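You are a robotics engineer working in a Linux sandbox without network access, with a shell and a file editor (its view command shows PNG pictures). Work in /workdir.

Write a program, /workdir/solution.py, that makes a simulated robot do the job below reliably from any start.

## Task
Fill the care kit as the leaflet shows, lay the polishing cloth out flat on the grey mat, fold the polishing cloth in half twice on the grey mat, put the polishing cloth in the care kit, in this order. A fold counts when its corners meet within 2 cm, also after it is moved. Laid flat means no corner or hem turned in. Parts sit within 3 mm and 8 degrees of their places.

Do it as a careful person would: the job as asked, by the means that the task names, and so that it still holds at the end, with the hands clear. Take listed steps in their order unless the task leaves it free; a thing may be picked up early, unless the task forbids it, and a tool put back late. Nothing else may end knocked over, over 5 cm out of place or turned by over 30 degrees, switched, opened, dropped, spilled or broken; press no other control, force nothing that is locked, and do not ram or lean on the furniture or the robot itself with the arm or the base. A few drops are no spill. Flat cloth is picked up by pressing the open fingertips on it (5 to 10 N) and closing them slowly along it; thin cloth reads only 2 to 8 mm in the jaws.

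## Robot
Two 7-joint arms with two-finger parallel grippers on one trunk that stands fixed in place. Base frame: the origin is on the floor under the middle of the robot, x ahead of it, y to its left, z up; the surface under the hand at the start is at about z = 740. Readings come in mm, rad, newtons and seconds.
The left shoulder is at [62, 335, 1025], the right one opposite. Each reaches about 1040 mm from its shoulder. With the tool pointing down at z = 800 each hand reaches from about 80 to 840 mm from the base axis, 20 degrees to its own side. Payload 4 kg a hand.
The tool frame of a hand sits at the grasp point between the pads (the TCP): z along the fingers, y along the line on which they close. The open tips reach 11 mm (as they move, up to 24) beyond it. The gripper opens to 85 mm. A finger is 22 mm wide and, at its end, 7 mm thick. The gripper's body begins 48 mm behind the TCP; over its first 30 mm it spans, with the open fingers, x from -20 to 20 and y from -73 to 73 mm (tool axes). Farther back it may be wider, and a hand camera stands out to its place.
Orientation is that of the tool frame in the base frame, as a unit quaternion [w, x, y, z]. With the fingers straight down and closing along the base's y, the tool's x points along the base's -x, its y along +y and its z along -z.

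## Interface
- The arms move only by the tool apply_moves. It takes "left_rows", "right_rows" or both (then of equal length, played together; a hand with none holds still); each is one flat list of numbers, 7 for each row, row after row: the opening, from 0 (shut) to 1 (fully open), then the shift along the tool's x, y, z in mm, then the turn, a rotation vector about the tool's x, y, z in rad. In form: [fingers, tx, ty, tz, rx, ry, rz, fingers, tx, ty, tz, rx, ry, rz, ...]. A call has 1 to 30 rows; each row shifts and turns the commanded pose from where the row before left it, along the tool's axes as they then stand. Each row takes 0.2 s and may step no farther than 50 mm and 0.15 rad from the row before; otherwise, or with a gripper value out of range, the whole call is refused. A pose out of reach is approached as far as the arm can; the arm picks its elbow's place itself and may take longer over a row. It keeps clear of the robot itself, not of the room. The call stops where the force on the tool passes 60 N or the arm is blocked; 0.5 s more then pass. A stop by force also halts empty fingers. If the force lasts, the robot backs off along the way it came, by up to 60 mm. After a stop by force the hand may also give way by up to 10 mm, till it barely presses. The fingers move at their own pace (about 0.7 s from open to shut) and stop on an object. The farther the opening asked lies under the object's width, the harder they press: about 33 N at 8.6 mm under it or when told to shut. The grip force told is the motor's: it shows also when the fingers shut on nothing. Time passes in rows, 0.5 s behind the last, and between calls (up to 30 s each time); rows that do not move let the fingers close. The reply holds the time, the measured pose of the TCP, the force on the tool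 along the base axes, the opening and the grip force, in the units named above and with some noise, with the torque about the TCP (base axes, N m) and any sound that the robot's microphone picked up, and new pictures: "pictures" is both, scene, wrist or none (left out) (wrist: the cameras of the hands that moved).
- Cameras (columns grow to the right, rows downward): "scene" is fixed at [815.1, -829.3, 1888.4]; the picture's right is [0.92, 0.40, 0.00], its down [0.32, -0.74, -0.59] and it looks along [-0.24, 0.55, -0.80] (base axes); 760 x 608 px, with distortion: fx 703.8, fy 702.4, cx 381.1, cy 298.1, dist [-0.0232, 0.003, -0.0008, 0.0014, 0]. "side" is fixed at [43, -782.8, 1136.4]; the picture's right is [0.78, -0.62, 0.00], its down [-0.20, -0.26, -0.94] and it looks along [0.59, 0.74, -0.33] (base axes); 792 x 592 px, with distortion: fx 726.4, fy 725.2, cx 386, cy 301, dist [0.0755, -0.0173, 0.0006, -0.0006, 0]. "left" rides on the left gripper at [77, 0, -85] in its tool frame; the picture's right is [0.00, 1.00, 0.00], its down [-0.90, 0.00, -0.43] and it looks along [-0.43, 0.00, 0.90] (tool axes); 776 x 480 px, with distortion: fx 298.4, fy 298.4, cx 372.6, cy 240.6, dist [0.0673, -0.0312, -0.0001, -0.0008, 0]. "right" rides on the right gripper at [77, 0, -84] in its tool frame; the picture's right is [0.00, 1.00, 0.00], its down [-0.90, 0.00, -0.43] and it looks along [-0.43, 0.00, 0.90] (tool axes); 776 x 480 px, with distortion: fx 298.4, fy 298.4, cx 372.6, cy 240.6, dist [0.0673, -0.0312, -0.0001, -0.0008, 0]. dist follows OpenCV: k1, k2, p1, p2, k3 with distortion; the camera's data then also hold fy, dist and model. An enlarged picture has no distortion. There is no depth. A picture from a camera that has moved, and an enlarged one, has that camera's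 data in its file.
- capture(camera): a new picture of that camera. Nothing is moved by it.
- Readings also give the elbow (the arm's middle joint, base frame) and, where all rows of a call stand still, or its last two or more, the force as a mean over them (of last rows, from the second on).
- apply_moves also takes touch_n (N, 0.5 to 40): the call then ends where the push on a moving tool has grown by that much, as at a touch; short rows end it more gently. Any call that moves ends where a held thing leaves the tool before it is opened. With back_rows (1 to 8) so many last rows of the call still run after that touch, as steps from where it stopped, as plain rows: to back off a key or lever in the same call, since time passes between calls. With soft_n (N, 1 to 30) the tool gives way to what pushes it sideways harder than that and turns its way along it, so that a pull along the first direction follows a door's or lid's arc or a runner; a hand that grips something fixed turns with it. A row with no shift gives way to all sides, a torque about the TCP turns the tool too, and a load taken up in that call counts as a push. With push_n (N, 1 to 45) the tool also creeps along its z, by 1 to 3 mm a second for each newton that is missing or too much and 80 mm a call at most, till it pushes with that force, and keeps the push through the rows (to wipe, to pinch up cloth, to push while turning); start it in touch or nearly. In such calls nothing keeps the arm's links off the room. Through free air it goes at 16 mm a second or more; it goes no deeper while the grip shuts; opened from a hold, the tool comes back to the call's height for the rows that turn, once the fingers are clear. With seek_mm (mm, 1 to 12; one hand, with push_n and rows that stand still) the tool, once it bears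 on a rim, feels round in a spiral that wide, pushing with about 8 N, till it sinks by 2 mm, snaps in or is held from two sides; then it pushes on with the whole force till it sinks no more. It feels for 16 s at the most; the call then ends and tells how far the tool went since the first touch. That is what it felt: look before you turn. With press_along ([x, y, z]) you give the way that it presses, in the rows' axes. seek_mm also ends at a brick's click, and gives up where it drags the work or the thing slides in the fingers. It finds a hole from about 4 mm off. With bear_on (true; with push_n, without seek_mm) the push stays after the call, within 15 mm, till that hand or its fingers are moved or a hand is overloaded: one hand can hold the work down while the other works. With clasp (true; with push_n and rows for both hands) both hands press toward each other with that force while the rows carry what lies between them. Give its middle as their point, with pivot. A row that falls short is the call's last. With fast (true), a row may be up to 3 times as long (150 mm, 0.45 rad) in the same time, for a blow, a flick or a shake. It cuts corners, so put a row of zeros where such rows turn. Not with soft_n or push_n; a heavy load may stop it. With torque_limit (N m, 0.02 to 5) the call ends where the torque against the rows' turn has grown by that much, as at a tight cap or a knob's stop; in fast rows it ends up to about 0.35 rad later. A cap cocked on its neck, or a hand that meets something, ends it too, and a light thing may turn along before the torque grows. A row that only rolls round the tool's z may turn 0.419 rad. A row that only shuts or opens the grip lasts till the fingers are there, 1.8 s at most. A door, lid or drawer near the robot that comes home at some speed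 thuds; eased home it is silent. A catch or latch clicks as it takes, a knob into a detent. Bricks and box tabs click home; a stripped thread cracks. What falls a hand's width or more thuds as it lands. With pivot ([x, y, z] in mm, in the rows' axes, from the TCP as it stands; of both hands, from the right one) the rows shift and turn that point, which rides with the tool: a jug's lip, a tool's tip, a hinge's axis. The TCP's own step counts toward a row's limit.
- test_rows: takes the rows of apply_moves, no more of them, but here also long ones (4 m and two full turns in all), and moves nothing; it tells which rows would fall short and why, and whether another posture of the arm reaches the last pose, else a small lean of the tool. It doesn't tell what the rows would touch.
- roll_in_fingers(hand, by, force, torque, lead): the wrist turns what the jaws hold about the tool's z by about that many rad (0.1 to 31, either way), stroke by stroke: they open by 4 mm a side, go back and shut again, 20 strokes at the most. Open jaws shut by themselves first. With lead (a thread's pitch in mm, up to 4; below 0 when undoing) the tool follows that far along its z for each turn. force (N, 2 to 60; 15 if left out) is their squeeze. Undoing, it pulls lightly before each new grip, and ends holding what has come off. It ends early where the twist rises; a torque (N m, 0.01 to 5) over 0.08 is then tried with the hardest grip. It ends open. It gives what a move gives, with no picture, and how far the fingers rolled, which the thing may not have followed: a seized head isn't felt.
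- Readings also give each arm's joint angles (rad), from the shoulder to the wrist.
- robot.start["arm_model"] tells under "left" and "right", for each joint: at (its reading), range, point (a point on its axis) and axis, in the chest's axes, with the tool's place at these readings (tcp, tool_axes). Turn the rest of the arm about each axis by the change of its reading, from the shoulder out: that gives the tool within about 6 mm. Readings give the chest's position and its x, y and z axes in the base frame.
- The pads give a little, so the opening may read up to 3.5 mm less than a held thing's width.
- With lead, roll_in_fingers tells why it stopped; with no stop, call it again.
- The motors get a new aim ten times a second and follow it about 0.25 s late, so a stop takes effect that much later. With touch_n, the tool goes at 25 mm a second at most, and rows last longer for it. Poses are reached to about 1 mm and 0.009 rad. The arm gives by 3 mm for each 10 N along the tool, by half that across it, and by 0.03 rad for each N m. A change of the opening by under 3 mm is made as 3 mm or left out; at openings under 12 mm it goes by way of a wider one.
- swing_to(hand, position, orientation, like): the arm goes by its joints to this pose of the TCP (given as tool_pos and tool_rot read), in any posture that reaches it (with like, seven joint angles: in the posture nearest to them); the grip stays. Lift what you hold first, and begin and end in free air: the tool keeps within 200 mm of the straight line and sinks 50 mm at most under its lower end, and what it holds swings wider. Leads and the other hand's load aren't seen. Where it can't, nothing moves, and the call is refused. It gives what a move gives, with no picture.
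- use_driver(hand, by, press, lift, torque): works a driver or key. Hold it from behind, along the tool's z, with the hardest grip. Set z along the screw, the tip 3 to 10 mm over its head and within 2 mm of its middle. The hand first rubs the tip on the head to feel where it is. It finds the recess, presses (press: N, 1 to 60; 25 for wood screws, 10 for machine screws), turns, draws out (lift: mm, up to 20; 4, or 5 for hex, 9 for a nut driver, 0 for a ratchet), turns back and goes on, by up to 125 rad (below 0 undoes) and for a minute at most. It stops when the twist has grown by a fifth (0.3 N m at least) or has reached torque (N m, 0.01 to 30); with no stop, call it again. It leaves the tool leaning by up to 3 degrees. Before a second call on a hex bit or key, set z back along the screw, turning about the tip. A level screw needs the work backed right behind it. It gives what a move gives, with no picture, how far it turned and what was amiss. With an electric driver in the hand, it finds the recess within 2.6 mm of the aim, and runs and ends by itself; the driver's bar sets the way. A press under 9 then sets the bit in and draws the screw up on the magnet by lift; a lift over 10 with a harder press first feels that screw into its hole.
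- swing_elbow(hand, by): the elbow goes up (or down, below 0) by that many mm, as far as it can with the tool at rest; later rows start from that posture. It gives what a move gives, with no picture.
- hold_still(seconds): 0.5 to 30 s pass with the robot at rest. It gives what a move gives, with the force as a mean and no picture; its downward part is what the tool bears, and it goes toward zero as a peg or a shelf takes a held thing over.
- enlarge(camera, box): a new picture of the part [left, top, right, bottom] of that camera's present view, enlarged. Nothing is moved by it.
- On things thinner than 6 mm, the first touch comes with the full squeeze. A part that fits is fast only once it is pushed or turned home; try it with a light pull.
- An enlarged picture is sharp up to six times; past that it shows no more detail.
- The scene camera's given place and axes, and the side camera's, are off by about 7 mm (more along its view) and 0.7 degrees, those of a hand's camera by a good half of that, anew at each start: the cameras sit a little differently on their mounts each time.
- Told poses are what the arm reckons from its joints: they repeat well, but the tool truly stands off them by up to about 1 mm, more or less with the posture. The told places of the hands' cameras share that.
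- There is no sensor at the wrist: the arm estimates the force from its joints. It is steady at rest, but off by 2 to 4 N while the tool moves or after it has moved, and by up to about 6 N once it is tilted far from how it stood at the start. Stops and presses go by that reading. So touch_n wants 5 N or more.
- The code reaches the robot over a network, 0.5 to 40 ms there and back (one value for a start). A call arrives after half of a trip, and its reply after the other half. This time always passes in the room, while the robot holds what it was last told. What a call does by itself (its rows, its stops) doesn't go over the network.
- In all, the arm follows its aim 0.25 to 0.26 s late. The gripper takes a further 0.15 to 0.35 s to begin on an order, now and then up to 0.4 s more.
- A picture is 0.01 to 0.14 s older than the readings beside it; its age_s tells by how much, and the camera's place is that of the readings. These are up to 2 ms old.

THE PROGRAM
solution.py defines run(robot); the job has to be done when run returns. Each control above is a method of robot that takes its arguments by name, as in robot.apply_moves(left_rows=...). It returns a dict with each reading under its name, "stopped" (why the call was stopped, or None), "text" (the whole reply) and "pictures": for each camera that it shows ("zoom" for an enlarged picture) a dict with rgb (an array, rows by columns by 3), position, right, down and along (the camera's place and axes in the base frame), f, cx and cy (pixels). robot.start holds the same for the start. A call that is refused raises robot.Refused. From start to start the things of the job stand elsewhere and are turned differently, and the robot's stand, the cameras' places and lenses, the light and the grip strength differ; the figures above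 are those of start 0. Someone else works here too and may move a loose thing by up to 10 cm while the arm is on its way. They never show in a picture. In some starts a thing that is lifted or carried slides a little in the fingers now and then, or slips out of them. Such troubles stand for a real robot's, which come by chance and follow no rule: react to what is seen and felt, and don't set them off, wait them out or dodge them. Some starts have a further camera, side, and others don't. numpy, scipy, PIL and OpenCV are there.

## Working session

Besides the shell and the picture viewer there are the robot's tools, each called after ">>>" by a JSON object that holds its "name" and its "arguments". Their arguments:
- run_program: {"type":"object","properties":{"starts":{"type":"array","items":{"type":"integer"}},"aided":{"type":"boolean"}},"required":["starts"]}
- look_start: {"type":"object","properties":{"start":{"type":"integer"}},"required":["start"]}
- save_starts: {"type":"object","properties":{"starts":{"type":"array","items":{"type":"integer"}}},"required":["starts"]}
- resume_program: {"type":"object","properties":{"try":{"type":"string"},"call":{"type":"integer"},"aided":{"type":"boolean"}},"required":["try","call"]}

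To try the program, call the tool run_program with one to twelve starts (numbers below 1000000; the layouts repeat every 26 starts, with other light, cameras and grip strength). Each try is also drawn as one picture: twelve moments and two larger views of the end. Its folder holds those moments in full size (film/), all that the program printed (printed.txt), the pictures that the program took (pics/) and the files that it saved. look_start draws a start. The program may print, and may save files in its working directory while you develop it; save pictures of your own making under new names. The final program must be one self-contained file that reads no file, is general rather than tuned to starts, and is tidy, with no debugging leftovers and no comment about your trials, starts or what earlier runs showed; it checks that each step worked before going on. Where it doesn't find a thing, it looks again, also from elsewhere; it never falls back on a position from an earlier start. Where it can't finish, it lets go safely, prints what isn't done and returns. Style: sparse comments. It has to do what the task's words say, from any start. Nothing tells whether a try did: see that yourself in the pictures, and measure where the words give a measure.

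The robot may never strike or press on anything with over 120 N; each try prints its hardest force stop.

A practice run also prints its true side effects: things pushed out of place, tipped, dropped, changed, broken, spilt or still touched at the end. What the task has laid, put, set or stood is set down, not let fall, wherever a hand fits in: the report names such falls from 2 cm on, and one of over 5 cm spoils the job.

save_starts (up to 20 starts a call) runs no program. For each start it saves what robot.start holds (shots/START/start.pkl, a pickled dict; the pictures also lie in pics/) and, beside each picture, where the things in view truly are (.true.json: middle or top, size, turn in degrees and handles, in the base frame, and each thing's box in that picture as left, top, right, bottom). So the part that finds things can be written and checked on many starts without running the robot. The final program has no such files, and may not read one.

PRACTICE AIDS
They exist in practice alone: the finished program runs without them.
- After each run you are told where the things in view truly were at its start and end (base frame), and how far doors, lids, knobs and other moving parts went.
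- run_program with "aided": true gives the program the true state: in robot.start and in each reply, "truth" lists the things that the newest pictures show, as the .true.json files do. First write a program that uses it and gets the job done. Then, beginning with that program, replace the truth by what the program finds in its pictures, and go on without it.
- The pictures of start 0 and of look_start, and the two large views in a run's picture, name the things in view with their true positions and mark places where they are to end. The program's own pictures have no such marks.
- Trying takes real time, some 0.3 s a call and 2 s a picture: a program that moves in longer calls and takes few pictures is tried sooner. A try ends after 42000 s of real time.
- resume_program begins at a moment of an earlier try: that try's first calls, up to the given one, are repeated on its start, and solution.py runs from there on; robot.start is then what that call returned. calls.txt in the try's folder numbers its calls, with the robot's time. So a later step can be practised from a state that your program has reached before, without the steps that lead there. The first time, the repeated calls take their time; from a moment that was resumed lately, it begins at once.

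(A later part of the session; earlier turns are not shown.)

>>> {"name": "run_program", "arguments": {"starts": [364,366,383,386,365,372,379,371,368,375,378,367], "aided": true}}

```text
start 364: the program ran to its end; ended at 174 s after 50 calls; force stops 0; side effects: none; picture: runs/050_start364/film.png
truly, at the start (base frame, mm): link tube middle [605.0, 358.0, 769.0], turned -48.0 degrees; cleaner bottle middle [671.0, 206.0, 776.0], turned 177.0 degrees; polish tin middle [589.0, 259.0, 754.0], turned 154.0 degrees; black loupe middle [766.0, 289.0, 757.0], turned -10.0 degrees; polishing cloth middle [627.0, -71.0, 748.0], its own corners [[506.0, -50.0, 741.0], [457.0, -130.0, 749.0], [724.0, -157.0, 741.0], [728.0, 84.0, 742.0]], 44% lying open; grey mat top [615.0, -60.0, 740.0], turned -90.0 degrees; care kit top [557.0, -382.0, 745.0], turned -90.0 degrees; care kit middle [595.0, -382.0, 753.0], turned -90.0 degrees; care kit leaflet middle [884.0, -69.0, 873.0], turned -89.0 degrees
truly, at the end (base frame, mm): link tube middle [605.0, 358.0, 769.0], turned -48.0 degrees; cleaner bottle middle [673.0, 213.0, 776.0], turned 163.0 degrees; polish tin middle [589.0, 259.0, 754.0], turned 154.0 degrees; black loupe middle [766.0, 289.0, 757.0], turned -10.0 degrees; polishing cloth middle [527.0, -366.0, 750.0], its own corners [[593.0, -432.0, 767.0], [622.0, -420.0, 749.0], [595.0, -436.0, 748.0], [600.0, -424.0, 746.0]], 26% lying open; grey mat top [615.0, -60.0, 740.0], turned -90.0 degrees; care kit top [557.0, -382.0, 745.0], turned -90.0 degrees; care kit middle [595.0, -382.0, 753.0], turned -90.0 degrees; steel clamp nut middle [478.0, -744.0, 755.0], turned -90.0 degrees; tool rest middle [545.0, -766.0, 765.0],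 turned -90.0 degrees; clamp board middle [512.0, -766.0, 753.0], turned -90.0 degrees; brass bearing cap middle [618.0, -770.0, 752.0], turned -90.0 degrees; steel clamp nut middle [478.0, -788.0, 755.0], turned -90.0 degrees; brass bearing cap middle [618.0, -826.0, 752.0], turned -90.0 degrees; headstock middle [690.0, -798.0, 769.0], turned -90.0 degrees

start 366: the program ran to its end; ended at 155 s after 48 calls; force stops 0; side effects: none; picture: runs/050_start366/film.png
truly, at the start (base frame, mm): link tube middle [605.0, 343.0, 769.0], turned -121.0 degrees; cleaner bottle middle [522.0, 251.0, 776.0], turned -161.0 degrees; polish tin middle [660.0, 263.0, 754.0], turned 72.0 degrees; black loupe middle [743.0, 316.0, 757.0], turned -96.0 degrees; polishing cloth middle [665.0, 26.0, 748.0], its own corners [[545.0, 4.0, 741.0], [524.0, -84.0, 748.0], [785.0, -22.0, 741.0], [710.0, 206.0, 742.0]], 44% lying open; grey mat top [665.0, -10.0, 740.0], turned -90.0 degrees; care kit top [607.0, -332.0, 745.0], turned -90.0 degrees; care kit middle [645.0, -332.0, 753.0], turned -90.0 degrees
truly, at the end (base frame, mm): link tube middle [605.0, 343.0, 769.0], turned -121.0 degrees; cleaner bottle middle [522.0, 251.0, 776.0], turned -161.0 degrees; polish tin middle [660.0, 263.0, 754.0], turned 72.0 degrees; black loupe middle [743.0, 316.0, 757.0], turned -96.0 degrees; polishing cloth middle [606.0, -329.0, 750.0], its own corners [[675.0, -402.0, 760.0], [683.0, -392.0, 754.0], [677.0, -405.0, 749.0], [674.0, -400.0, 746.0]], 24% lying open; grey mat top [665.0, -10.0, 740.0], turned -90.0 degrees; care kit top [607.0, -332.0, 745.0], turned -90.0 degrees; care kit middle [645.0, -332.0, 753.0], turned -90.0 degrees; steel clamp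 nut middle [528.0, -694.0, 755.0], turned -90.0 degrees; tool rest middle [595.0, -716.0, 765.0], turned -90.0 degrees; clamp board middle [562.0, -716.0, 753.0], turned -90.0 degrees; brass bearing cap middle [668.0, -720.0, 752.0], turned -90.0 degrees; steel clamp nut middle [528.0, -738.0, 755.0], turned -90.0 degrees; brass bearing cap middle [668.0, -776.0, 752.0], turned -90.0 degrees; headstock middle [740.0, -748.0, 769.0], turned -90.0 degrees

start 383: the program ran to its end; ended at 173 s after 52 calls; force stops 0; side effects: none; picture: runs/050_start383/film.png
truly, at the start (base frame, mm): link tube middle [679.0, 488.0, 769.0], turned -84.0 degrees; cleaner bottle middle [479.0, 480.0, 776.0], turned 174.0 degrees; polish tin middle [702.0, 409.0, 754.0], turned 132.0 degrees; black loupe middle [498.0, 306.0, 757.0], turned 138.0 degrees; polishing cloth middle [687.0, 155.0, 747.0], its own corners [[565.0, 168.0, 741.0], [521.0, 91.0, 744.0], [788.0, 74.0, 741.0], [782.0, 315.0, 742.0]], 44% lying open; grey mat top [665.0, 90.0, 740.0], turned -90.0 degrees; care kit top [607.0, -232.0, 745.0], turned -90.0 degrees; care kit middle [645.0, -232.0, 753.0], turned -90.0 degrees
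truly, at the end (base frame, mm): link tube middle [679.0, 488.0, 769.0], turned -84.0 degrees; cleaner bottle middle [479.0, 480.0, 776.0], turned 174.0 degrees; polish tin middle [702.0, 409.0, 754.0], turned 132.0 degrees; black loupe middle [498.0, 306.0, 757.0], turned 138.0 degrees; polishing cloth middle [605.0, -227.0, 750.0], its own corners [[665.0, -303.0, 766.0], [685.0, -294.0, 759.0], [678.0, -293.0, 747.0], [675.0, -293.0, 746.0]], 24% lying open; grey mat top [665.0, 90.0, 740.0], turned -90.0 degrees; care kit top [607.0, -232.0, 745.0], turned -90.0 degrees; care kit middle [645.0, -232.0, 753.0], turned -90.0 degrees; steel clamp nut middle [528.0, -594.0, 755.0], turned -90.0 degrees; tool rest middle [595.0, -616.0, 765.0], turned -90.0 degrees; clamp board middle [562.0, -616.0, 753.0], turned -90.0 degrees; brass bearing cap middle [668.0, -620.0, 752.0], turned -90.0 degrees; steel clamp nut middle [528.0, -638.0, 755.0], turned -90.0 degrees; brass bearing cap middle [668.0, -676.0, 752.0], turned -90.0 degrees; headstock middle [740.0, -648.0, 769.0], turned -90.0 degrees

start 386: the program ran to its end; ended at 175 s after 50 calls; force stops 0; side effects: none; picture: runs/050_start386/film.png
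truly, at the start (base frame, mm): link tube middle [545.0, 220.0, 769.0], turned -13.0 degrees; cleaner bottle middle [485.0, 217.0, 776.0], turned -133.0 degrees; polish tin middle [779.0, 361.0, 754.0], turned 42.0 degrees; black loupe middle [630.0, 279.0, 757.0], turned 17.0 degrees; polishing cloth middle [634.0, 23.0, 748.0], its own corners [[516.0, 58.0, 741.0], [458.0, -13.0, 748.0], [721.0, -74.0, 741.0], [754.0, 164.0, 741.0]], 44% lying open; grey mat top [665.0, -10.0, 740.0], turned -90.0 degrees; care kit top [607.0, -332.0, 745.0], turned -90.0 degrees; care kit middle [645.0, -332.0, 753.0], turned -90.0 degrees
truly, at the end (base frame, mm): link tube middle [545.0, 220.0, 769.0], turned -13.0 degrees; cleaner bottle middle [485.0, 217.0, 776.0], turned -133.0 degrees; polish tin middle [779.0, 361.0, 754.0], turned 42.0 degrees; black loupe middle [630.0, 279.0, 757.0], turned 17.0 degrees; polishing cloth middle [612.0, -335.0, 750.0], its own corners [[675.0, -412.0, 763.0], [684.0, -401.0, 755.0], [664.0, -423.0, 747.0], [653.0, -419.0, 746.0]], 26% lying open; grey mat top [665.0, -10.0, 740.0], turned -90.0 degrees; care kit top [607.0, -332.0, 745.0], turned -90.0 degrees; care kit middle [645.0, -332.0, 753.0], turned -90.0 degrees; steel clamp nut middle [528.0, -694.0, 755.0], turned -90.0 degrees; tool rest middle [595.0, -716.0, 765.0], turned -90.0 degrees; clamp board middle [562.0, -716.0, 753.0], turned -90.0 degrees; brass bearing cap middle [668.0, -720.0, 752.0], turned -90.0 degrees; steel clamp nut middle [528.0, -738.0, 755.0], turned -90.0 degrees; brass bearing cap middle [668.0, -776.0, 752.0], turned -90.0 degrees; headstock middle [740.0, -748.0, 769.0], turned -90.0 degrees

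start 365: the program ran to its end; ended at 222 s after 78 calls; force stops 0; side effects: none; picture: runs/050_start365/film.png
truly, at the start (base frame, mm): link tube middle [663.0, 289.0, 769.0], turned 45.0 degrees; cleaner bottle middle [741.0, 306.0, 776.0], turned 0.0 degrees; polish tin middle [769.0, 427.0, 754.0], turned 79.0 degrees; black loupe middle [667.0, 229.0, 757.0], turned 131.0 degrees; polishing cloth middle [710.0, -27.0, 748.0], its own corners [[600.0, 24.0, 741.0], [531.0, -37.0, 748.0], [783.0, -134.0, 741.0], [853.0, 94.0, 741.0]], 44% lying open; grey mat top [715.0, -10.0, 740.0], turned -90.0 degrees; care kit top [657.0, -332.0, 745.0], turned -90.0 degrees; care kit middle [695.0, -332.0, 753.0], turned -90.0 degrees
truly, at the end (base frame, mm): link tube middle [670.0, 306.0, 769.0], turned 14.0 degrees; cleaner bottle middle [741.0, 306.0, 776.0], turned 0.0 degrees; polish tin middle [769.0, 427.0, 754.0], turned 79.0 degrees; black loupe middle [669.0, 229.0, 757.0], turned 131.0 degrees; polishing cloth middle [739.0, 17.0, 746.0], its own corners [[855.0, -145.0, 742.0], [575.0, -79.0, 755.0], [657.0, 70.0, 745.0], [855.0, 139.0, 745.0]], 64% lying open; grey mat top [715.0, -10.0, 740.0], turned -90.0 degrees; care kit top [657.0, -336.0, 745.0], turned -89.0 degrees; care kit middle [695.0, -335.0, 753.0], turned -89.0 degrees

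start 372: the program ran to its end; ended at 162 s after 50 calls; force stops 0; side effects: none; picture: runs/050_start372/film.png
truly, at the start (base frame, mm): link tube middle [545.0, 432.0, 769.0], turned 167.0 degrees; cleaner bottle middle [523.0, 307.0, 776.0], turned 12.0 degrees; polish tin middle [677.0, 376.0, 754.0], turned -81.0 degrees; black loupe middle [703.0, 288.0, 757.0], turned 141.0 degrees; polishing cloth middle [634.0, 41.0, 747.0], its own corners [[513.0, 56.0, 741.0], [465.0, -18.0, 743.0], [734.0, -42.0, 741.0], [734.0, 198.0, 742.0]], 44% lying open; grey mat top [665.0, 40.0, 740.0], turned -90.0 degrees; care kit top [607.0, -282.0, 745.0], turned -90.0 degrees; care kit middle [645.0, -282.0, 753.0], turned -90.0 degrees
truly, at the end (base frame, mm): link tube middle [545.0, 432.0, 769.0], turned 167.0 degrees; cleaner bottle middle [523.0, 307.0, 776.0], turned 12.0 degrees; polish tin middle [677.0, 376.0, 754.0], turned -81.0 degrees; black loupe middle [703.0, 288.0, 757.0], turned 141.0 degrees; polishing cloth middle [606.0, -279.0, 750.0], its own corners [[676.0, -359.0, 762.0], [686.0, -354.0, 752.0], [662.0, -353.0, 747.0], [660.0, -350.0, 746.0]], 26% lying open; grey mat top [665.0, 40.0, 740.0], turned -90.0 degrees; care kit top [607.0, -282.0, 745.0], turned -90.0 degrees; care kit middle [645.0, -282.0, 753.0], turned -90.0 degrees; steel clamp nut middle [528.0, -644.0, 755.0], turned -90.0 degrees; tool rest middle [595.0, -666.0, 765.0], turned -90.0 degrees; clamp board middle [562.0, -666.0, 753.0], turned -90.0 degrees; brass bearing cap middle [668.0, -670.0, 752.0], turned -90.0 degrees; steel clamp nut middle [528.0, -688.0, 755.0], turned -90.0 degrees; brass bearing cap middle [668.0, -726.0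, 752.0], turned -90.0 degrees; headstock middle [740.0, -698.0, 769.0], turned -90.0 degrees

start 379: the program ran to its end; ended at 172 s after 51 calls; force stops 0; side effects: none; picture: runs/050_start379/film.png
truly, at the start (base frame, mm): link tube middle [622.0, 295.0, 769.0], turned -102.0 degrees; cleaner bottle middle [617.0, 244.0, 776.0], turned 176.0 degrees; polish tin middle [752.0, 318.0, 754.0], turned -35.0 degrees; black loupe middle [493.0, 286.0, 757.0], turned -165.0 degrees; polishing cloth middle [561.0, 19.0, 748.0], its own corners [[441.0, 35.0, 741.0], [395.0, -40.0, 742.0], [659.0, -67.0, 741.0], [658.0, 176.0, 742.0]], 45% lying open; grey mat top [565.0, -10.0, 740.0], turned -90.0 degrees; care kit top [507.0, -332.0, 745.0], turned -90.0 degrees; care kit middle [545.0, -332.0, 753.0], turned -90.0 degrees
truly, at the end (base frame, mm): link tube middle [622.0, 295.0, 769.0], turned -102.0 degrees; cleaner bottle middle [617.0, 244.0, 776.0], turned 176.0 degrees; polish tin middle [752.0, 318.0, 754.0], turned -35.0 degrees; black loupe middle [493.0, 286.0, 757.0], turned -165.0 degrees; polishing cloth middle [479.0, -249.0, 758.0], its own corners [[425.0, -294.0, 748.0], [425.0, -259.0, 746.0], [421.0, -286.0, 746.0], [402.0, -298.0, 750.0]], 25% lying open; grey mat top [565.0, -10.0, 740.0], turned -90.0 degrees; care kit top [507.0, -332.0, 745.0], turned -90.0 degrees; care kit middle [545.0, -332.0, 753.0], turned -90.0 degrees; steel clamp nut middle [428.0, -694.0, 755.0], turned -90.0 degrees; tool rest middle [495.0, -716.0, 765.0], turned -90.0 degrees; clamp board middle [462.0, -716.0, 753.0], turned -90.0 degrees; brass bearing cap middle [568.0, -720.0, 752.0], turned -90.0 degrees; steel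 clamp nut middle [428.0, -738.0, 755.0], turned -90.0 degrees; brass bearing cap middle [568.0, -776.0, 752.0], turned -90.0 degrees; headstock middle [640.0, -748.0, 769.0], turned -90.0 degrees

start 371: the program ran to its end; ended at 159 s after 50 calls; force stops 0; side effects: none; picture: runs/050_start371/film.png
truly, at the start (base frame, mm): link tube middle [719.0, 203.0, 769.0], turned 174.0 degrees; cleaner bottle middle [400.0, 178.0, 776.0], turned 180.0 degrees; polish tin middle [541.0, 337.0, 754.0], turned -51.0 degrees; black loupe middle [557.0, 218.0, 757.0], turned 67.0 degrees; polishing cloth middle [546.0, -59.0, 748.0], its own corners [[426.0, -30.0, 741.0], [374.0, -103.0, 742.0], [635.0, -151.0, 741.0], [660.0, 88.0, 742.0]], 44% lying open; grey mat top [565.0, -60.0, 740.0], turned -90.0 degrees; care kit top [507.0, -382.0, 745.0], turned -90.0 degrees; care kit middle [545.0, -382.0, 753.0], turned -90.0 degrees; care kit leaflet middle [848.0, -254.0, 873.0], turned -87.0 degrees
truly, at the end (base frame, mm): link tube middle [719.0, 203.0, 769.0], turned 174.0 degrees; cleaner bottle middle [400.0, 178.0, 776.0], turned 180.0 degrees; polish tin middle [541.0, 337.0, 754.0], turned -51.0 degrees; black loupe middle [557.0, 218.0, 757.0], turned 67.0 degrees; polishing cloth middle [516.0, -378.0, 749.0], its own corners [[580.0, -455.0, 755.0], [583.0, -444.0, 757.0], [583.0, -457.0, 747.0], [593.0, -437.0, 747.0]], 27% lying open; grey mat top [565.0, -60.0, 740.0], turned -90.0 degrees; care kit top [507.0, -382.0, 745.0], turned -90.0 degrees; care kit middle [545.0, -382.0, 753.0], turned -90.0 degrees; steel clamp nut middle [428.0, -744.0, 755.0], turned -90.0 degrees; tool rest middle [495.0, -766.0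, 765.0], turned -90.0 degrees; clamp board middle [462.0, -766.0, 753.0], turned -90.0 degrees; brass bearing cap middle [568.0, -770.0, 752.0], turned -90.0 degrees; steel clamp nut middle [428.0, -788.0, 755.0], turned -90.0 degrees; brass bearing cap middle [568.0, -826.0, 752.0], turned -90.0 degrees; care kit leaflet middle [848.0, -254.0, 873.0], turned -87.0 degrees; headstock middle [640.0, -798.0, 769.0], turned -90.0 degrees

start 368: the program ran to its end; ended at 193 s after 64 calls; force stops 0; side effects: none; picture: runs/050_start368/film.png
truly, at the start (base frame, mm): link tube middle [554.0, 398.0, 769.0], turned 162.0 degrees; cleaner bottle middle [542.0, 258.0, 776.0], turned -160.0 degrees; polish tin middle [718.0, 300.0, 754.0], turned -124.0 degrees; black loupe middle [609.0, 278.0, 757.0], turned -77.0 degrees; polishing cloth middle [602.0, 53.0, 748.0], its own corners [[488.0, 96.0, 741.0], [424.0, 30.0, 749.0], [683.0, -49.0, 741.0], [736.0, 184.0, 742.0]], 45% lying open; grey mat top [615.0, 40.0, 740.0], turned -90.0 degrees; care kit top [557.0, -282.0, 745.0], turned -90.0 degrees; care kit middle [595.0, -282.0, 753.0], turned -90.0 degrees; care kit leaflet middle [915.0, -130.0, 873.0], turned -79.0 degrees
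truly, at the end (base frame, mm): link tube middle [554.0, 398.0, 769.0], turned 162.0 degrees; cleaner bottle middle [425.0, 255.0, 754.0], turned 177.0 degrees; polish tin middle [718.0, 300.0, 754.0], turned -124.0 degrees; black loupe middle [609.0, 278.0, 757.0], turned -77.0 degrees; polishing cloth middle [649.0, 4.0, 745.0], its own corners [[754.0, -72.0, 743.0], [472.0, -97.0, 741.0], [743.0, -98.0, 742.0], [745.0, 188.0, 745.0]], 50% lying open; grey mat top [615.0, 40.0, 740.0], turned -90.0 degrees; care kit top [562.0, -311.0, 745.0], turned -85.0 degrees; care kit middle [600.0, -308.0, 753.0], turned -85.0 degrees; care kit leaflet middle [915.0, -130.0, 873.0], turned -79.0 degrees

start 375: the program ran to its end; ended at 207 s after 72 calls; force stops 0; side effects: none; picture: runs/050_start375/film.png
truly, at the start (base frame, mm): link tube middle [680.0, 305.0, 769.0], turned 121.0 degrees; cleaner bottle middle [550.0, 344.0, 776.0], turned -97.0 degrees; polish tin middle [574.0, 265.0, 754.0], turned -179.0 degrees; black loupe middle [710.0, 255.0, 757.0], turned -129.0 degrees; polishing cloth middle [709.0, 42.0, 748.0], its own corners [[589.0, 17.0, 741.0], [571.0, -70.0, 742.0], [826.0, -7.0, 741.0], [750.0, 224.0, 742.0]], 44% lying open; grey mat top [665.0, 40.0, 740.0], turned -90.0 degrees; care kit top [607.0, -282.0, 745.0], turned -90.0 degrees; care kit middle [645.0, -282.0, 753.0], turned -90.0 degrees
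truly, at the end (base frame, mm): link tube middle [680.0, 305.0, 769.0], turned 121.0 degrees; cleaner bottle middle [550.0, 344.0, 776.0], turned -97.0 degrees; polish tin middle [574.0, 265.0, 754.0], turned -179.0 degrees; black loupe middle [710.0, 255.0, 757.0], turned -129.0 degrees; polishing cloth middle [692.0, 65.0, 746.0], its own corners [[739.0, 145.0, 745.0], [596.0, 178.0, 754.0], [528.0, -34.0, 741.0], [794.0, -90.0, 750.0]], 70% lying open; grey mat top [665.0, 40.0, 740.0], turned -90.0 degrees; care kit top [609.0, -300.0, 745.0], turned -87.0 degrees; care kit middle [647.0, -298.0, 753.0], turned -87.0 degrees

start 378: the program ran to its end; ended at 222 s after 72 calls; force stops 0; side effects: none; picture: runs/050_start378/film.png
truly, at the start (base frame, mm): link tube middle [388.0, 343.0, 769.0], turned 60.0 degrees; cleaner bottle middle [617.0, 380.0, 776.0], turned 22.0 degrees; polish tin middle [444.0, 495.0, 754.0], turned 142.0 degrees; black loupe middle [621.0, 303.0, 757.0], turned -77.0 degrees; polishing cloth middle [592.0, 107.0, 748.0], its own corners [[471.0, 107.0, 741.0], [433.0, 33.0, 742.0], [697.0, 27.0, 742.0], [673.0, 272.0, 743.0]], 44% lying open; grey mat top [565.0, 90.0, 740.0], turned -90.0 degrees; care kit top [507.0, -232.0, 745.0], turned -90.0 degrees; care kit middle [545.0, -232.0, 753.0], turned -90.0 degrees
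truly, at the end (base frame, mm): link tube middle [388.0, 343.0, 769.0], turned 60.0 degrees; cleaner bottle middle [617.0, 380.0, 776.0], turned 22.0 degrees; polish tin middle [444.0, 495.0, 754.0], turned 142.0 degrees; black loupe middle [621.0, 303.0, 757.0], turned -77.0 degrees; polishing cloth middle [595.0, 87.0, 741.0], its own corners [[475.0, 264.0, 746.0], [767.0, 209.0, 741.0], [712.0, -84.0, 741.0], [420.0, -26.0, 742.0]], 98% lying open; grey mat top [565.0, 90.0, 740.0], turned -90.0 degrees; care kit top [508.0, -242.0, 745.0], turned -88.0 degrees; care kit middle [546.0, -241.0, 753.0], turned -88.0 degrees; care kit leaflet middle [842.0, -79.0, 873.0], turned -93.0 degrees

start 367: the program ran to its end; ended at 191 s after 65 calls; force stops 0; side effects: none; picture: runs/050_start367/film.png
truly, at the start (base frame, mm): link tube middle [771.0, 270.0, 769.0], turned -60.0 degrees; cleaner bottle middle [721.0, 241.0, 776.0], turned 149.0 degrees; polish tin middle [671.0, 306.0, 754.0], turned 82.0 degrees; black loupe middle [607.0, 369.0, 757.0], turned 38.0 degrees; polishing cloth middle [703.0, 17.0, 748.0], its own corners [[582.0, 40.0, 741.0], [531.0, -36.0, 749.0], [797.0, -73.0, 741.0], [809.0, 169.0, 742.0]], 44% lying open; grey mat top [715.0, -10.0, 740.0], turned -90.0 degrees; care kit top [657.0, -332.0, 745.0], turned -90.0 degrees; care kit middle [695.0, -332.0, 753.0], turned -90.0 degrees
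truly, at the end (base frame, mm): link tube middle [771.0, 270.0, 769.0], turned -60.0 degrees; cleaner bottle middle [721.0, 241.0, 776.0], turned 149.0 degrees; polish tin middle [682.0, 320.0, 754.0], turned 63.0 degrees; black loupe middle [607.0, 369.0, 757.0], turned 38.0 degrees; polishing cloth middle [745.0, 14.0, 744.0], its own corners [[631.0, 65.0, 744.0], [575.0, -77.0, 741.0], [855.0, -150.0, 741.0], [799.0, 132.0, 748.0]], 68% lying open; grey mat top [715.0, -10.0, 740.0], turned -90.0 degrees; care kit top [658.0, -342.0, 745.0], turned -88.0 degrees; care kit middle [695.0, -341.0, 753.0], turned -88.0 degrees; care kit leaflet middle [972.0, 6.0, 873.0], turned -92.0 degrees
```

```bash
cd /workdir && for s in 364 366 383 379 386 372 371 365; do echo "=== $s"; cut -c1-230 runs/050_start$s/log.txt | grep -v "^cal\|^{" ; done
```

```text
=== 364
  [6] see A=0.422 L=[343, 59, 297, 147] tips=[122, 83, 86, 98, 71] T [[506, -50], [457, -130], [724, -157], [728, 84]] open=0.44 top=772 max=345
[6] t=31.7 flatten
[6] t=31.7 stroke
  [8] see A=0.489 L=[345, 58, 291, 163] tips=[65, 119, 86, 87, 98] T [[506, -52], [465, -123], [734, -178], [727, 104]] open=0.52 top=770 max=347
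[8] t=39.3 spread
   pinch 38 l=2.0/44 r=6.8/34
    hung l=2.0/44 r=6.8/32 [[377, 73, 812], [371, -200, 803], [400, -162, 1041], [393, 54, 1054]]
    half 4.0 4.2 l=2.0/44 r=6.8/33 [[359, 80, 812], [356, -200, 802], [400, -171, 1041], [393, 62, 1053]]
  [18] see A=0.939 L=[284, 291, 294, 292] tips=[88, 101, 94, 97] T [[464, 85], [454, -209], [750, -205], [751, 90]] open=0.97 top=747 max=421
[18] t=63.0 tug
[18] t=63.0 stroke
  [20] see A=0.955 L=[295, 297, 297, 291] tips=[86, 100, 93, 89] T [[451, 89], [451, -211], [750, -205], [749, 89]] open=1.0 top=746 max=423
   reached 1 True
[20] t=69.1 fold_once
   pinch 42 l=2.0/20 r=2.0/11
  [27] see A=0.492 L=[301, 149, 298, 145] tips=[89, 104, 90, 94] T [[470, -118], [468, -116], [751, -13], [751, -15]] open=0.51 top=752 max=301
   reached 2 True
[27] t=103.1 fold_twice
   load {'left': array([  9.2, -32.9]), 'right': array([ 7.2, 17.4])}
   pinch 58 l=2.0/44 r=3.2/13
    bare 0.00 l=2.0/44 r=3.2/14 [[510, -104, 742], [508, -100, 743], [747, -23, 742], [751, -15, 741]]
    beneath 0.00 l=2.0/44 r=3.2/13 [[525, -100, 789], [523, -96, 791], [747, -23, 742], [751, -15, 741]]
    tail [677. -72.  -1.] l=1.6/44 r=3.2/13 [[524, -85, 854], [524, -81, 856], [672, -66, 742], [678, -58, 741]]
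  [38] see A=0.258 L=[150, 152, 155, 136] tips=[107, 98, 110, 101] T [[664, -69], [697, -62], [675, -67], [679, -59]] open=0.27 top=758 max=34
   reached 3 True
[38] t=143.4 stow
   load {'left': array([ 9.3, -8.9]), 'right': array([  8. , -34.3])}
   pinch 56 l=3.6/16 r=4.0/16
    hang l=3.6/16 r=4.0/15 [[644, -72, 788], [636, -65, 769], [625, -75, 794], [621, -64, 787]]
  [50] see A=0.254 L=[143, 153, 150, 138] tips=[98, 93, 100, 100] T [[593, -432], [622, -420], [595, -436], [600, -424]] open=0.26 top=768 max=31
   reached 4 True
DONE 174.2 [[593.0, -432.0, 767.0], [622.0, -420.0, 749.0], [595.0, -436.0, 748.0], [600.0, -424.0, 746.0]]
=== 366
  [6] see A=0.413 L=[152, 341, 57, 289] tips=[74, 123, 81, 83, 99] T [[545, 4], [524, -84], [785, -22], [710, 206]] open=0.44 top=772 max=345
[6] t=31.5 flatten
[6] t=31.5 stroke
  [8] see A=0.474 L=[167, 341, 57, 285] tips=[74, 118, 85, 83, 101] T [[546, 3], [528, -77], [801, -39], [700, 223]] open=0.51 top=769 max=346
[8] t=39.2 spread
   pinch 38 l=2.6/11 r=6.7/26
    hung l=2.6/11 r=6.7/26 [[410, 130, 818], [412, -151, 802], [450, -114, 1045], [443, 101, 1056]]
    half 4.0 3.2 l=2.6/11 r=6.7/27 [[395, 128, 818], [417, -146, 800], [449, -118, 1042], [442, 110, 1056]]
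  [18] see A=0.925 L=[277, 291, 295, 293] tips=[86, 93, 91, 97] T [[528, 146], [500, -147], [798, -165], [808, 130]] open=0.97 top=749 max=414
[18] t=62.3 tug
[18] t=62.3 stroke
  [20] see A=0.953 L=[297, 298, 297, 291] tips=[83, 96, 91, 82] T [[506, 151], [497, -151], [796, -160], [806, 133]] open=0.99 top=746 max=425
   reached 1 True
[20] t=68.7 fold_once
   pinch 42 l=2.6/8 r=2.6/5
  [26] see A=0.488 L=[300, 147, 302, 146] tips=[84, 100, 91, 92] T [[517, -108], [521, -105], [803, -1], [798, -2]] open=0.52 top=752 max=305
   reached 2 True
[26] t=92.2 fold_twice
   load {'left': array([ 8.7, -6.5]), 'right': array([ 9. , 19.6])}
   pinch 58 l=2.6/6 r=4.5/6
    bare 0.00 l=2.6/6 r=4.5/6 [[558, -93, 741], [557, -91, 744], [799, -6, 743], [797, -2, 741]]
    beneath 0.00 l=1.9/5 r=3.8/5 [[575, -88, 788], [574, -87, 791], [799, -6, 743], [797, -2, 741]]
    tail [676. -65.   2.] l=1.9/5 r=3.8/5 [[524, -86, 853], [523, -84, 856], [678, -60, 743], [678, -56, 741]]
  [36] see A=0.246 L=[145, 148, 146, 140] tips=[105, 119, 94, 112] T [[683, -56], [686, -51], [679, -61], [678, -56]] open=0.26 top=761 max=12
   reached 3 True
[36] t=123.8 stow
   load {'left': array([  8.6, -12.1]), 'right': array([  8.7, -19.5])}
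   pinch 56 l=3.8/12 r=3.5/38
    hang l=3.5/11 r=3.5/38 [[642, -62, 785], [637, -52, 776], [618, -64, 779], [613, -62, 783]]
  [48] see A=0.240 L=[142, 151, 131, 147] tips=[107, 125, 91, 111] T [[675, -402], [683, -392], [677, -405], [674, -400]] open=0.24 top=772 max=14
   reached 4 True
DONE 155.0 [[675.0, -402.0, 760.0], [683.0, -392.0, 754.0], [677.0, -405.0, 749.0], [674.0, -400.0, 746.0]]
=== 383
  [6] see A=0.423 L=[342, 57, 296, 155] tips=[116, 84, 111, 90, 97, 80] T [[565, 168], [521, 91], [788, 74], [782, 315]] open=0.44 top=770 max=344
[6] t=28.8 flatten
[6] t=28.8 stroke
  [8] see A=0.484 L=[342, 57, 289, 170] tips=[79, 115, 87, 122, 87, 99] T [[565, 166], [527, 98], [798, 55], [777, 336]] open=0.52 top=767 max=345
[8] t=36.7 spread
   pinch 38 l=2.2/27 r=2.2/7
    hung l=1.9/27 r=1.9/6 [[406, 203, 814], [415, -56, 825], [441, -10, 1043], [448, 191, 1050]]
    half 6.5 3.0 l=2.2/27 r=1.9/7 [[390, 214, 815], [395, -54, 823], [441, -20, 1044], [448, 202, 1048]]
  [19] see A=0.923 L=[290, 291, 279, 291] tips=[85, 94, 91, 96] T [[514, 237], [515, -59], [795, -56], [805, 236]] open=0.95 top=759 max=414
[19] t=62.6 tug
[19] t=62.6 stroke
  [21] see A=0.954 L=[291, 299, 299, 288] tips=[87, 98, 92, 85] T [[506, 241], [497, -62], [799, -61], [798, 228]] open=0.98 top=747 max=421
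[21] t=68.8 tug
[21] t=68.8 stroke
  [23] see A=0.964 L=[296, 297, 300, 296] tips=[87, 98, 89, 86] T [[506, 241], [499, -61], [799, -64], [803, 232]] open=1.0 top=745 max=423
   reached 1 True
[23] t=76.1 fold_once
   pinch 42 l=1.9/27 r=1.9/26
  [29] see A=0.495 L=[303, 148, 302, 147] tips=[87, 95, 89, 95] T [[521, -93], [519, -91], [801, 15], [799, 14]] open=0.52 top=752 max=301
   reached 2 True
[29] t=100.0 fold_twice
   load {'left': array([  9.5, -13.1]), 'right': array([  7.4, -10. ])}
   pinch 58 l=2.2/27 r=4.4/4
    bare 0.00 l=2.2/27 r=4.4/4 [[563, -78, 741], [561, -75, 743], [799, 9, 744], [799, 14, 741]]
    beneath 0.00 l=2.2/26 r=3.0/27 [[577, -74, 789], [576, -71, 791], [799, 9, 744], [799, 15, 741]]
    tail [676. -67.   2.] l=2.2/26 r=3.0/27 [[525, -88, 853], [524, -84, 856], [674, -64, 744], [674, -59, 741]]
  [40] see A=0.239 L=[144, 153, 136, 149] tips=[101, 96, 93, 103] T [[654, -68], [659, -65], [677, -64], [674, -60]] open=0.25 top=760 max=23
   reached 3 True
[40] t=139.8 stow
   load {'left': array([  6.2, -13.4]), 'right': array([  8.6, -21. ])}
   pinch 56 l=5.5/4 r=7.0/13
    hang l=3.3/26 r=6.3/10 [[650, -67, 792], [645, -58, 774], [630, -56, 777], [628, -56, 778]]
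  [52] see A=0.233 L=[129, 150, 142, 150] tips=[110, 105, 88, 101] T [[665, -303], [685, -294], [678, -293], [675, -293]] open=0.24 top=770 max=22
   reached 4 True
DONE 173.1 [[665.0, -303.0, 766.0], [685.0, -294.0, 759.0], [678.0, -293.0, 747.0], [675.0, -293.0, 746.0]]
=== 379
  [6] see A=0.419 L=[339, 57, 299, 137] tips=[94, 115, 83, 88, 100] T [[441, 35], [395, -40], [659, -67], [658, 176]] open=0.45 top=772 max=340
[6] t=31.4 flatten
[6] t=31.4 stroke
  [8] see A=0.486 L=[340, 58, 289, 165] tips=[114, 92, 93, 99, 90] T [[440, 33], [400, -33], [668, -86], [655, 196]] open=0.52 top=770 max=343
[8] t=38.7 spread
   pinch 38 l=2.0/12 r=6.3/29
    hung l=2.0/12 r=6.3/28 [[331, 121, 811], [317, -148, 802], [352, -115, 1045], [353, 91, 1043]]
    half 4.0 5.0 l=2.0/12 r=6.3/29 [[310, 129, 811], [295, -145, 801], [352, -124, 1045], [353, 98, 1042]]
  [18] see A=0.941 L=[288, 291, 292, 291] tips=[85, 94, 92, 96] T [[416, 138], [407, -156], [702, -157], [705, 137]] open=0.97 top=745 max=418
[18] t=62.9 tug
[18] t=62.9 stroke
  [20] see A=0.953 L=[295, 297, 296, 290] tips=[89, 95, 94, 88] T [[406, 142], [403, -159], [702, -157], [703, 136]] open=0.99 top=746 max=421
[20] t=69.3 tug
[20] t=69.3 stroke
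  [22] see A=0.959 L=[295, 297, 298, 295] tips=[88, 95, 92, 90] T [[407, 141], [403, -159], [702, -160], [704, 138]] open=0.99 top=745 max=423
   reached 1 True
[22] t=76.1 fold_once
   pinch 42 l=2.0/36 r=2.3/6
  [28] see A=0.487 L=[303, 145, 300, 145] tips=[98, 95, 89, 91] T [[409, -89], [403, -87], [700, -33], [697, -30]] open=0.51 top=751 max=302
   reached 2 True
[28] t=100.0 fold_twice
   load {'left': array([ 10.8, -29.7]), 'right': array([13.2, 68.7])}
   pinch 58 l=1.7/35 r=3.3/5
    bare 0.00 l=1.7/36 r=3.3/6 [[446, -81, 741], [445, -77, 743], [693, -44, 742], [697, -30, 741]]
    beneath 0.00 l=1.3/36 r=3.3/6 [[462, -80, 788], [461, -76, 790], [693, -44, 742], [697, -30, 741]]
    tail [624. -78.  -2.] l=1.3/35 r=3.3/6 [[473, -87, 852], [473, -82, 854], [621, -77, 741], [626, -64, 741]]
  [39] see A=0.255 L=[150, 152, 151, 137] tips=[100, 95, 111, 107] T [[609, -83], [642, -75], [622, -79], [626, -65]] open=0.27 top=762 max=34
   reached 3 True
[39] t=141.5 stow
   load {'left': array([  8.7, -28.7]), 'right': array([ 12.5, -11.6])}
   pinch 56 l=6.9/13 r=3.6/36
    hang l=5.0/4 r=3.6/36 [[593, -79, 788], [590, -69, 771], [577, -72, 784], [571, -54, 775]]
  [51] see A=0.241 L=[104, 151, 119, 151] tips=[119, 114, 114] T [[425, -294], [425, -259], [421, -286], [402, -298]] open=0.25 top=784 max=45
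   reached 4 False
TROUBLE Enough()
[51] t=172.4 trouble | l p=[451.4, 418.5, 999.6] F=[-1.0, -1.0, 2.1] w=85.1 gf=0.0 | r p=[466.9, -401.8, 959.5] F=[0.9, 2.6, -3.2] w=85.1 gf=0.1
=== 386
  [6] see A=0.419 L=[344, 59, 300, 142] tips=[67, 118, 85, 87, 96] T [[516, 58], [458, -13], [721, -74], [754, 164]] open=0.44 top=771 max=345
[6] t=31.7 flatten
[6] t=31.7 stroke
  [8] see A=0.485 L=[342, 57, 289, 168] tips=[115, 87, 87, 97, 75] T [[515, 55], [465, -6], [726, -96], [754, 184]] open=0.52 top=768 max=346
[8] t=39.0 spread
   pinch 38 l=2.7/4 r=2.0/29
    hung l=2.0/32 r=2.0/30 [[375, 111, 809], [396, -157, 816], [409, -99, 1041], [412, 81, 1042]]
    half 4.0 4.8 l=2.0/32 r=2.0/30 [[365, 123, 811], [346, -149, 811], [409, -107, 1041], [411, 89, 1043]]
  [18] see A=0.944 L=[287, 290, 295, 295] tips=[89, 92, 93, 98] T [[517, 136], [507, -159], [806, -159], [806, 137]] open=0.98 top=746 max=421
[18] t=62.8 tug
[18] t=62.8 stroke
  [20] see A=0.956 L=[295, 298, 297, 294] tips=[87, 91, 92, 88] T [[507, 140], [506, -161], [806, -159], [805, 137]] open=0.99 top=747 max=423
   reached 1 True
[20] t=68.9 fold_once
   pinch 42 l=2.7/4 r=2.0/13
  [27] see A=0.485 L=[300, 147, 300, 143] tips=[90, 99, 90, 91] T [[521, -106], [521, -105], [804, 3], [800, -2]] open=0.51 top=751 max=303
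   reached 2 True
[27] t=106.4 fold_twice
   load {'left': array([ 9. , -7.1]), 'right': array([ 9.1, 15.2])}
   pinch 58 l=2.4/13 r=3.7/11
    bare 0.00 l=2.4/13 r=3.7/11 [[562, -89, 743], [561, -88, 743], [800, -5, 743], [799, -4, 741]]
    beneath 0.00 l=2.4/13 r=3.7/10 [[576, -85, 790], [575, -84, 790], [800, -5, 743], [799, -4, 741]]
    tail [671. -79.   1.] l=2.4/13 r=3.7/11 [[523, -85, 854], [523, -83, 854], [673, -75, 743], [671, -75, 741]]
  [38] see A=0.236 L=[150, 148, 127, 141] tips=[106, 97, 110, 107] T [[657, -77], [670, -70], [674, -77], [671, -76]] open=0.24 top=761 max=17
   reached 3 True
[38] t=145.2 stow
   load {'left': array([  9.2, -28.8]), 'right': array([  4. , -32.6])}
   pinch 48 l=7.1/19 r=3.7/32
    hang l=7.1/19 r=3.7/32 [[635, -88, 791], [629, -71, 778], [618, -88, 795], [612, -85, 798]]
  [50] see A=0.259 L=[140, 148, 139, 148] tips=[106, 123, 125, 108] T [[675, -412], [684, -401], [664, -423], [653, -419]] open=0.26 top=769 max=36
   reached 4 True
DONE 175.2 [[675.0, -412.0, 763.0], [684.0, -401.0, 755.0], [664.0, -423.0, 747.0], [653.0, -419.0, 746.0]]
=== 372
  [6] see A=0.423 L=[342, 56, 302, 144] tips=[119, 83, 88, 95, 87] T [[513, 56], [465, -18], [734, -42], [734, 198]] open=0.44 top=767 max=345
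[6] t=32.1 flatten
[6] t=32.1 stroke
  [8] see A=0.485 L=[344, 56, 294, 165] tips=[85, 117, 84, 85, 95] T [[514, 54], [472, -11], [744, -62], [729, 218]] open=0.51 top=767 max=344
[8] t=39.3 spread
   pinch 38 l=2.1/12 r=2.1/15
    hung l=2.1/12 r=2.1/15 [[383, 162, 806], [370, -108, 812], [407, -50, 1041], [409, 136, 1043]]
    half 6.5 7.1 l=2.1/11 r=2.1/15 [[364, 173, 808], [345, -100, 810], [407, -59, 1041], [409, 145, 1044]]
  [19] see A=0.940 L=[286, 290, 294, 295] tips=[86, 98, 88, 94] T [[516, 185], [506, -109], [802, -108], [804, 188]] open=0.98 top=746 max=421
[19] t=63.6 tug
[19] t=63.6 stroke
  [21] see A=0.956 L=[296, 296, 297, 294] tips=[87, 96, 91, 87] T [[504, 190], [502, -111], [802, -108], [802, 187]] open=1.0 top=746 max=423
   reached 1 True
[21] t=69.7 fold_once
   pinch 42 l=2.8/7 r=2.1/16
  [27] see A=0.488 L=[299, 145, 301, 144] tips=[94, 100, 97, 90] T [[517, -105], [519, -106], [802, 0], [799, -5]] open=0.51 top=751 max=304
   reached 2 True
[27] t=93.9 fold_twice
   load {'left': array([ 13.1, -48.9]), 'right': array([ 8.9, 21.9])}
   pinch 58 l=1.8/31 r=3.5/12
    bare 0.00 l=1.8/31 r=3.5/11 [[560, -89, 742], [560, -91, 744], [799, -6, 743], [797, -6, 741]]
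    beneath 0.00 l=1.8/31 r=3.5/12 [[575, -85, 789], [575, -87, 791], [799, -6, 743], [797, -6, 741]]
    tail [675. -80.   0.] l=1.8/31 r=3.5/12 [[525, -83, 854], [524, -85, 855], [674, -75, 743], [673, -74, 741]]
  [38] see A=0.248 L=[155, 150, 133, 139] tips=[98, 105, 114, 104] T [[667, -78], [678, -75], [675, -76], [673, -75]] open=0.26 top=761 max=11
   reached 3 True
[38] t=132.1 stow
   load {'left': array([  6.1, -10.7]), 'right': array([ 7.3, 22.2])}
   pinch 48 l=3.5/38 r=6.6/22
    hang l=2.8/39 r=3.1/39 [[640, -82, 786], [637, -75, 777], [622, -74, 793], [618, -71, 795]]
  [50] see A=0.253 L=[148, 147, 147, 139] tips=[113, 110, 108, 107] T [[676, -359], [686, -354], [662, -353], [660, -350]] open=0.26 top=768 max=26
   reached 4 True
DONE 162.2 [[676.0, -359.0, 762.0], [686.0, -354.0, 752.0], [662.0, -353.0, 747.0], [660.0, -350.0, 746.0]]
=== 371
  [6] see A=0.423 L=[342, 58, 298, 142] tips=[118, 83, 82, 97, 92] T [[426, -30], [374, -103], [635, -151], [660, 88]] open=0.44 top=772 max=344
[6] t=31.7 flatten
[6] t=31.7 stroke
  [8] see A=0.488 L=[345, 57, 289, 169] tips=[88, 115, 85, 87, 97] T [[426, -32], [381, -96], [642, -172], [660, 108]] open=0.52 top=770 max=346
[8] t=38.4 spread
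   pinch 38 l=2.1/9 r=2.1/33
    hung l=2.1/9 r=2.1/33 [[257, 60, 809], [248, -204, 813], [307, -151, 1042], [309, 35, 1042]]
    half 6.5 6.0 l=2.3/10 r=2.1/33 [[264, 72, 809], [243, -201, 811], [307, -160, 1042], [308, 42, 1043]]
  [19] see A=0.940 L=[287, 290, 293, 295] tips=[85, 98, 94, 95] T [[412, 83], [407, -211], [702, -206], [701, 90]] open=0.98 top=745 max=421
[19] t=64.3 tug
[19] t=64.3 stroke
  [21] see A=0.952 L=[295, 296, 297, 292] tips=[90, 99, 93, 87] T [[401, 88], [403, -213], [703, -206], [699, 89]] open=0.99 top=747 max=423
   reached 1 True
[21] t=70.8 fold_once
   pinch 42 l=2.1/33 r=2.1/33
  [27] see A=0.492 L=[303, 147, 300, 148] tips=[90, 98, 88, 86] T [[404, -95], [403, -96], [700, -41], [698, -40]] open=0.51 top=751 max=302
   reached 2 True
[27] t=89.0 fold_twice
   load {'left': array([10.3,  1.5]), 'right': array([ 9.6, 12.1])}
   pinch 58 l=3.9/5 r=3.2/33
    bare 0.00 l=3.9/4 r=3.2/33 [[445, -90, 745], [445, -87, 744], [693, -48, 742], [696, -38, 741]]
    beneath 0.00 l=3.7/3 r=3.2/33 [[460, -89, 792], [460, -86, 792], [693, -48, 742], [696, -38, 741]]
    tail [625. -80.  -2.] l=3.7/3 r=3.2/33 [[473, -88, 857], [473, -85, 856], [623, -76, 742], [627, -66, 741]]
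  [38] see A=0.245 L=[148, 154, 134, 145] tips=[100, 105, 106, 98] T [[627, -79], [624, -75], [624, -79], [627, -67]] open=0.26 top=758 max=12
   reached 3 True
[38] t=128.0 stow
   load {'left': array([6.1, 6.9]), 'right': array([ 9.6, 22. ])}
   pinch 48 l=5.3/5 r=8.1/19
    hang l=2.8/33 r=8.1/18 [[583, -75, 784], [585, -66, 781], [572, -77, 776], [572, -58, 765]]
  [50] see A=0.254 L=[147, 150, 137, 157] tips=[101, 120, 89, 101] T [[580, -455], [583, -444], [583, -457], [593, -437]] open=0.27 top=765 max=22
   reached 4 True
DONE 158.8 [[580.0, -455.0, 755.0], [583.0, -444.0, 757.0], [583.0, -457.0, 747.0], [593.0, -437.0, 747.0]]
=== 365
  [6] see A=0.419 L=[345, 57, 301, 142] tips=[119, 82, 87, 97, 86] T [[600, 24], [531, -37], [783, -134], [853, 94]] open=0.44 top=772 max=348
[6] t=26.8 flatten
[6] t=26.8 stroke
  [8] see A=0.483 L=[345, 58, 289, 169] tips=[117, 88, 85, 97, 84] T [[600, 21], [542, -30], [786, -157], [857, 116]] open=0.51 top=768 max=347
[8] t=34.5 spread
    <9> left hand out of reach, approached as far as the arm can: row 7 (row 7: the arm would meet the other arm; short by 6.0 mm and 0.0 rad)
    <11> stops so far: 1 stopped in row 9 (left hand): the arm was blocked (arm near the other arm); the commanded pose is now the measured one
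   MISHAP Blocked('stopped in row 9 (left hand): the arm was blocked (arm near the other arm); the commanded pose is now the measured one')
[11] t=41.1 put_down
    <12> stops so far: 1
[12] t=42.6 trail
    <13> stops so far: 1
    <14> stops so far: 1
    <15> stops so far: 1
    <16> stops so far: 1
    <17> stops so far: 1
    <18> stops so far: 1
  [18] see A=0.333 L=[24, 268, 110, 323] tips=[94, 100, 112, 96] T [[713, 34], [638, -42], [717, 46], [656, 251]] open=0.35 top=775 max=294
   reached 1 False
[18] t=62.3 flatten
[18] t=62.3 shake_out
    <19> stops so far: 1
    <20> stops so far: 1
    <21> stops so far: 1
   pinch 38 l=3.6/3 r=85.3/0
[21] t=75.0 trail
    <22> stops so far: 1
    <23> stops so far: 1
    <24> stops so far: 1
    <25> stops so far: 1
    <26> stops so far: 1
  [26] see A=0.365 L=[54, 285, 107, 292] tips=[96, 114, 94, 82] T [[674, -49], [642, -222], [660, -143], [668, 91]] open=0.38 top=778 max=314
    <27> stops so far: 1
    <28> stops so far: 1
    <29> stops so far: 1
   pinch 38 l=3.6/4 r=85.3/0
[29] t=104.4 trail
    <30> stops so far: 1
    <31> stops so far: 1
    <32> stops so far: 1
    <33> stops so far: 1
    <34> stops so far: 1
  [34] see A=0.384 L=[91, 297, 73, 284] tips=[88, 124] T [[688, 209], [659, -18], [707, 105], [642, 330]] open=0.4 top=779 max=348
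[34] t=121.0 spread
    <35> stops so far: 1
    <36> stops so far: 1
   pinch 38 l=2.3/31 r=2.1/31
    <37> stops so far: 1
    hung l=2.3/31 r=2.1/31 [[859, 47, 834], [844, -169, 967], [865, -52, 889], [840, 139, 968]]
    <38> stops so far: 1
    <39> stops so far: 1
    <40> stops so far: 1
    <41> stops so far: 1
    <42> stops so far: 1
    half -8.985183655888846 3.4 l=2.3/31 r=2.1/31 [[875, 43, 848], [846, -180, 967], [869, -49, 917], [840, 151, 967]]
    <43> stops so far: 1
    <44> stops so far: 1
    <45> stops so far: 1
  [45] see A=0.499 L=[227, 331, 78, 284] tips=[96, 94, 97, 96] T [[743, 40], [595, -205], [702, -64], [585, 191]] open=0.52 top=764 max=396
[45] t=147.2 spread
    <46> stops so far: 1
    <47> stops so far: 1
   pinch 38 l=2.3/4 r=6.1/13
    <48> stops so far: 1
    hung l=2.3/4 r=2.1/31 [[466, -103, 1057], [417, -134, 813], [415, -13, 853], [457, 83, 1059]]
    <49> stops so far: 1
    <50> stops so far: 1
    <51> stops so far: 1
    <52> stops so far: 1
    <53> stops so far: 1
    <54> stops so far: 1
    <55> stops so far: 1
    <56> stops so far: 1
    <57> stops so far: 1
    <58> stops so far: 1
    <59> stops so far: 1
    <60> stops so far: 1
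    <61> stops so far: 1
    half 13.464712459289075 4.0 l=2.7/6 r=2.1/31 [[466, -135, 1057], [408, -123, 809], [424, 17, 893], [458, 91, 1047]]
    <62> stops so far: 1
    <63> stops so far: 1
    <64> stops so far: 1
  [64] see A=0.601 L=[296, 118, 295, 270] tips=[98, 84, 92, 121] T [[857, -177], [567, -131], [653, 17], [859, 85]] open=0.63 top=766 max=363
   reached 1 False
[64] t=188.8 flatten
[64] t=188.8 stroke
    <65> stops so far: 1
    <66> stops so far: 1
  [66] see A=0.558 L=[285, 113, 291, 272] tips=[99, 88, 92, 123] T [[896, -141], [600, -140], [674, 14], [843, 125]] open=0.59 top=766 max=360
[66] t=196.3 spread
    <67> stops so far: 1
    <68> stops so far: 1
   pinch 38 l=2.3/13 r=2.3/10
    <69> stops so far: 1
    hung l=2.3/13 r=2.3/10 [[461, -115, 1057], [422, -73, 824], [423, 60, 917], [459, 92, 1033]]
    <70> stops so far: 1
    <71> stops so far: 1
    <72> stops so far: 1
    <73> stops so far: 1
    <74> stops so far: 1
    <75> stops so far: 1
    half 9.0 4.7 l=2.7/13 r=2.3/11 [[463, -128, 1056], [402, -73, 825], [425, 59, 924], [450, 94, 1026]]
    <76> stops so far: 1
    <77> stops so far: 1
    <78> stops so far: 1
  [78] see A=0.612 L=[259, 162, 285, 286] tips=[108, 83, 109, 107, 125] T [[855, -145], [575, -79], [657, 70], [855, 139]] open=0.64 top=767 max=355
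   reached 1 False
TROUBLE Enough()
[78] t=221.9 trouble | l p=[594.1, 105.3, 1000.9] F=[1.0, 1.0, -1.2] w=85.3 gf=0.0 | r p=[595.9, -125.7, 1001.2] F=[-0.1, 0.5, -0.6] w=85.3 gf=0.1
```

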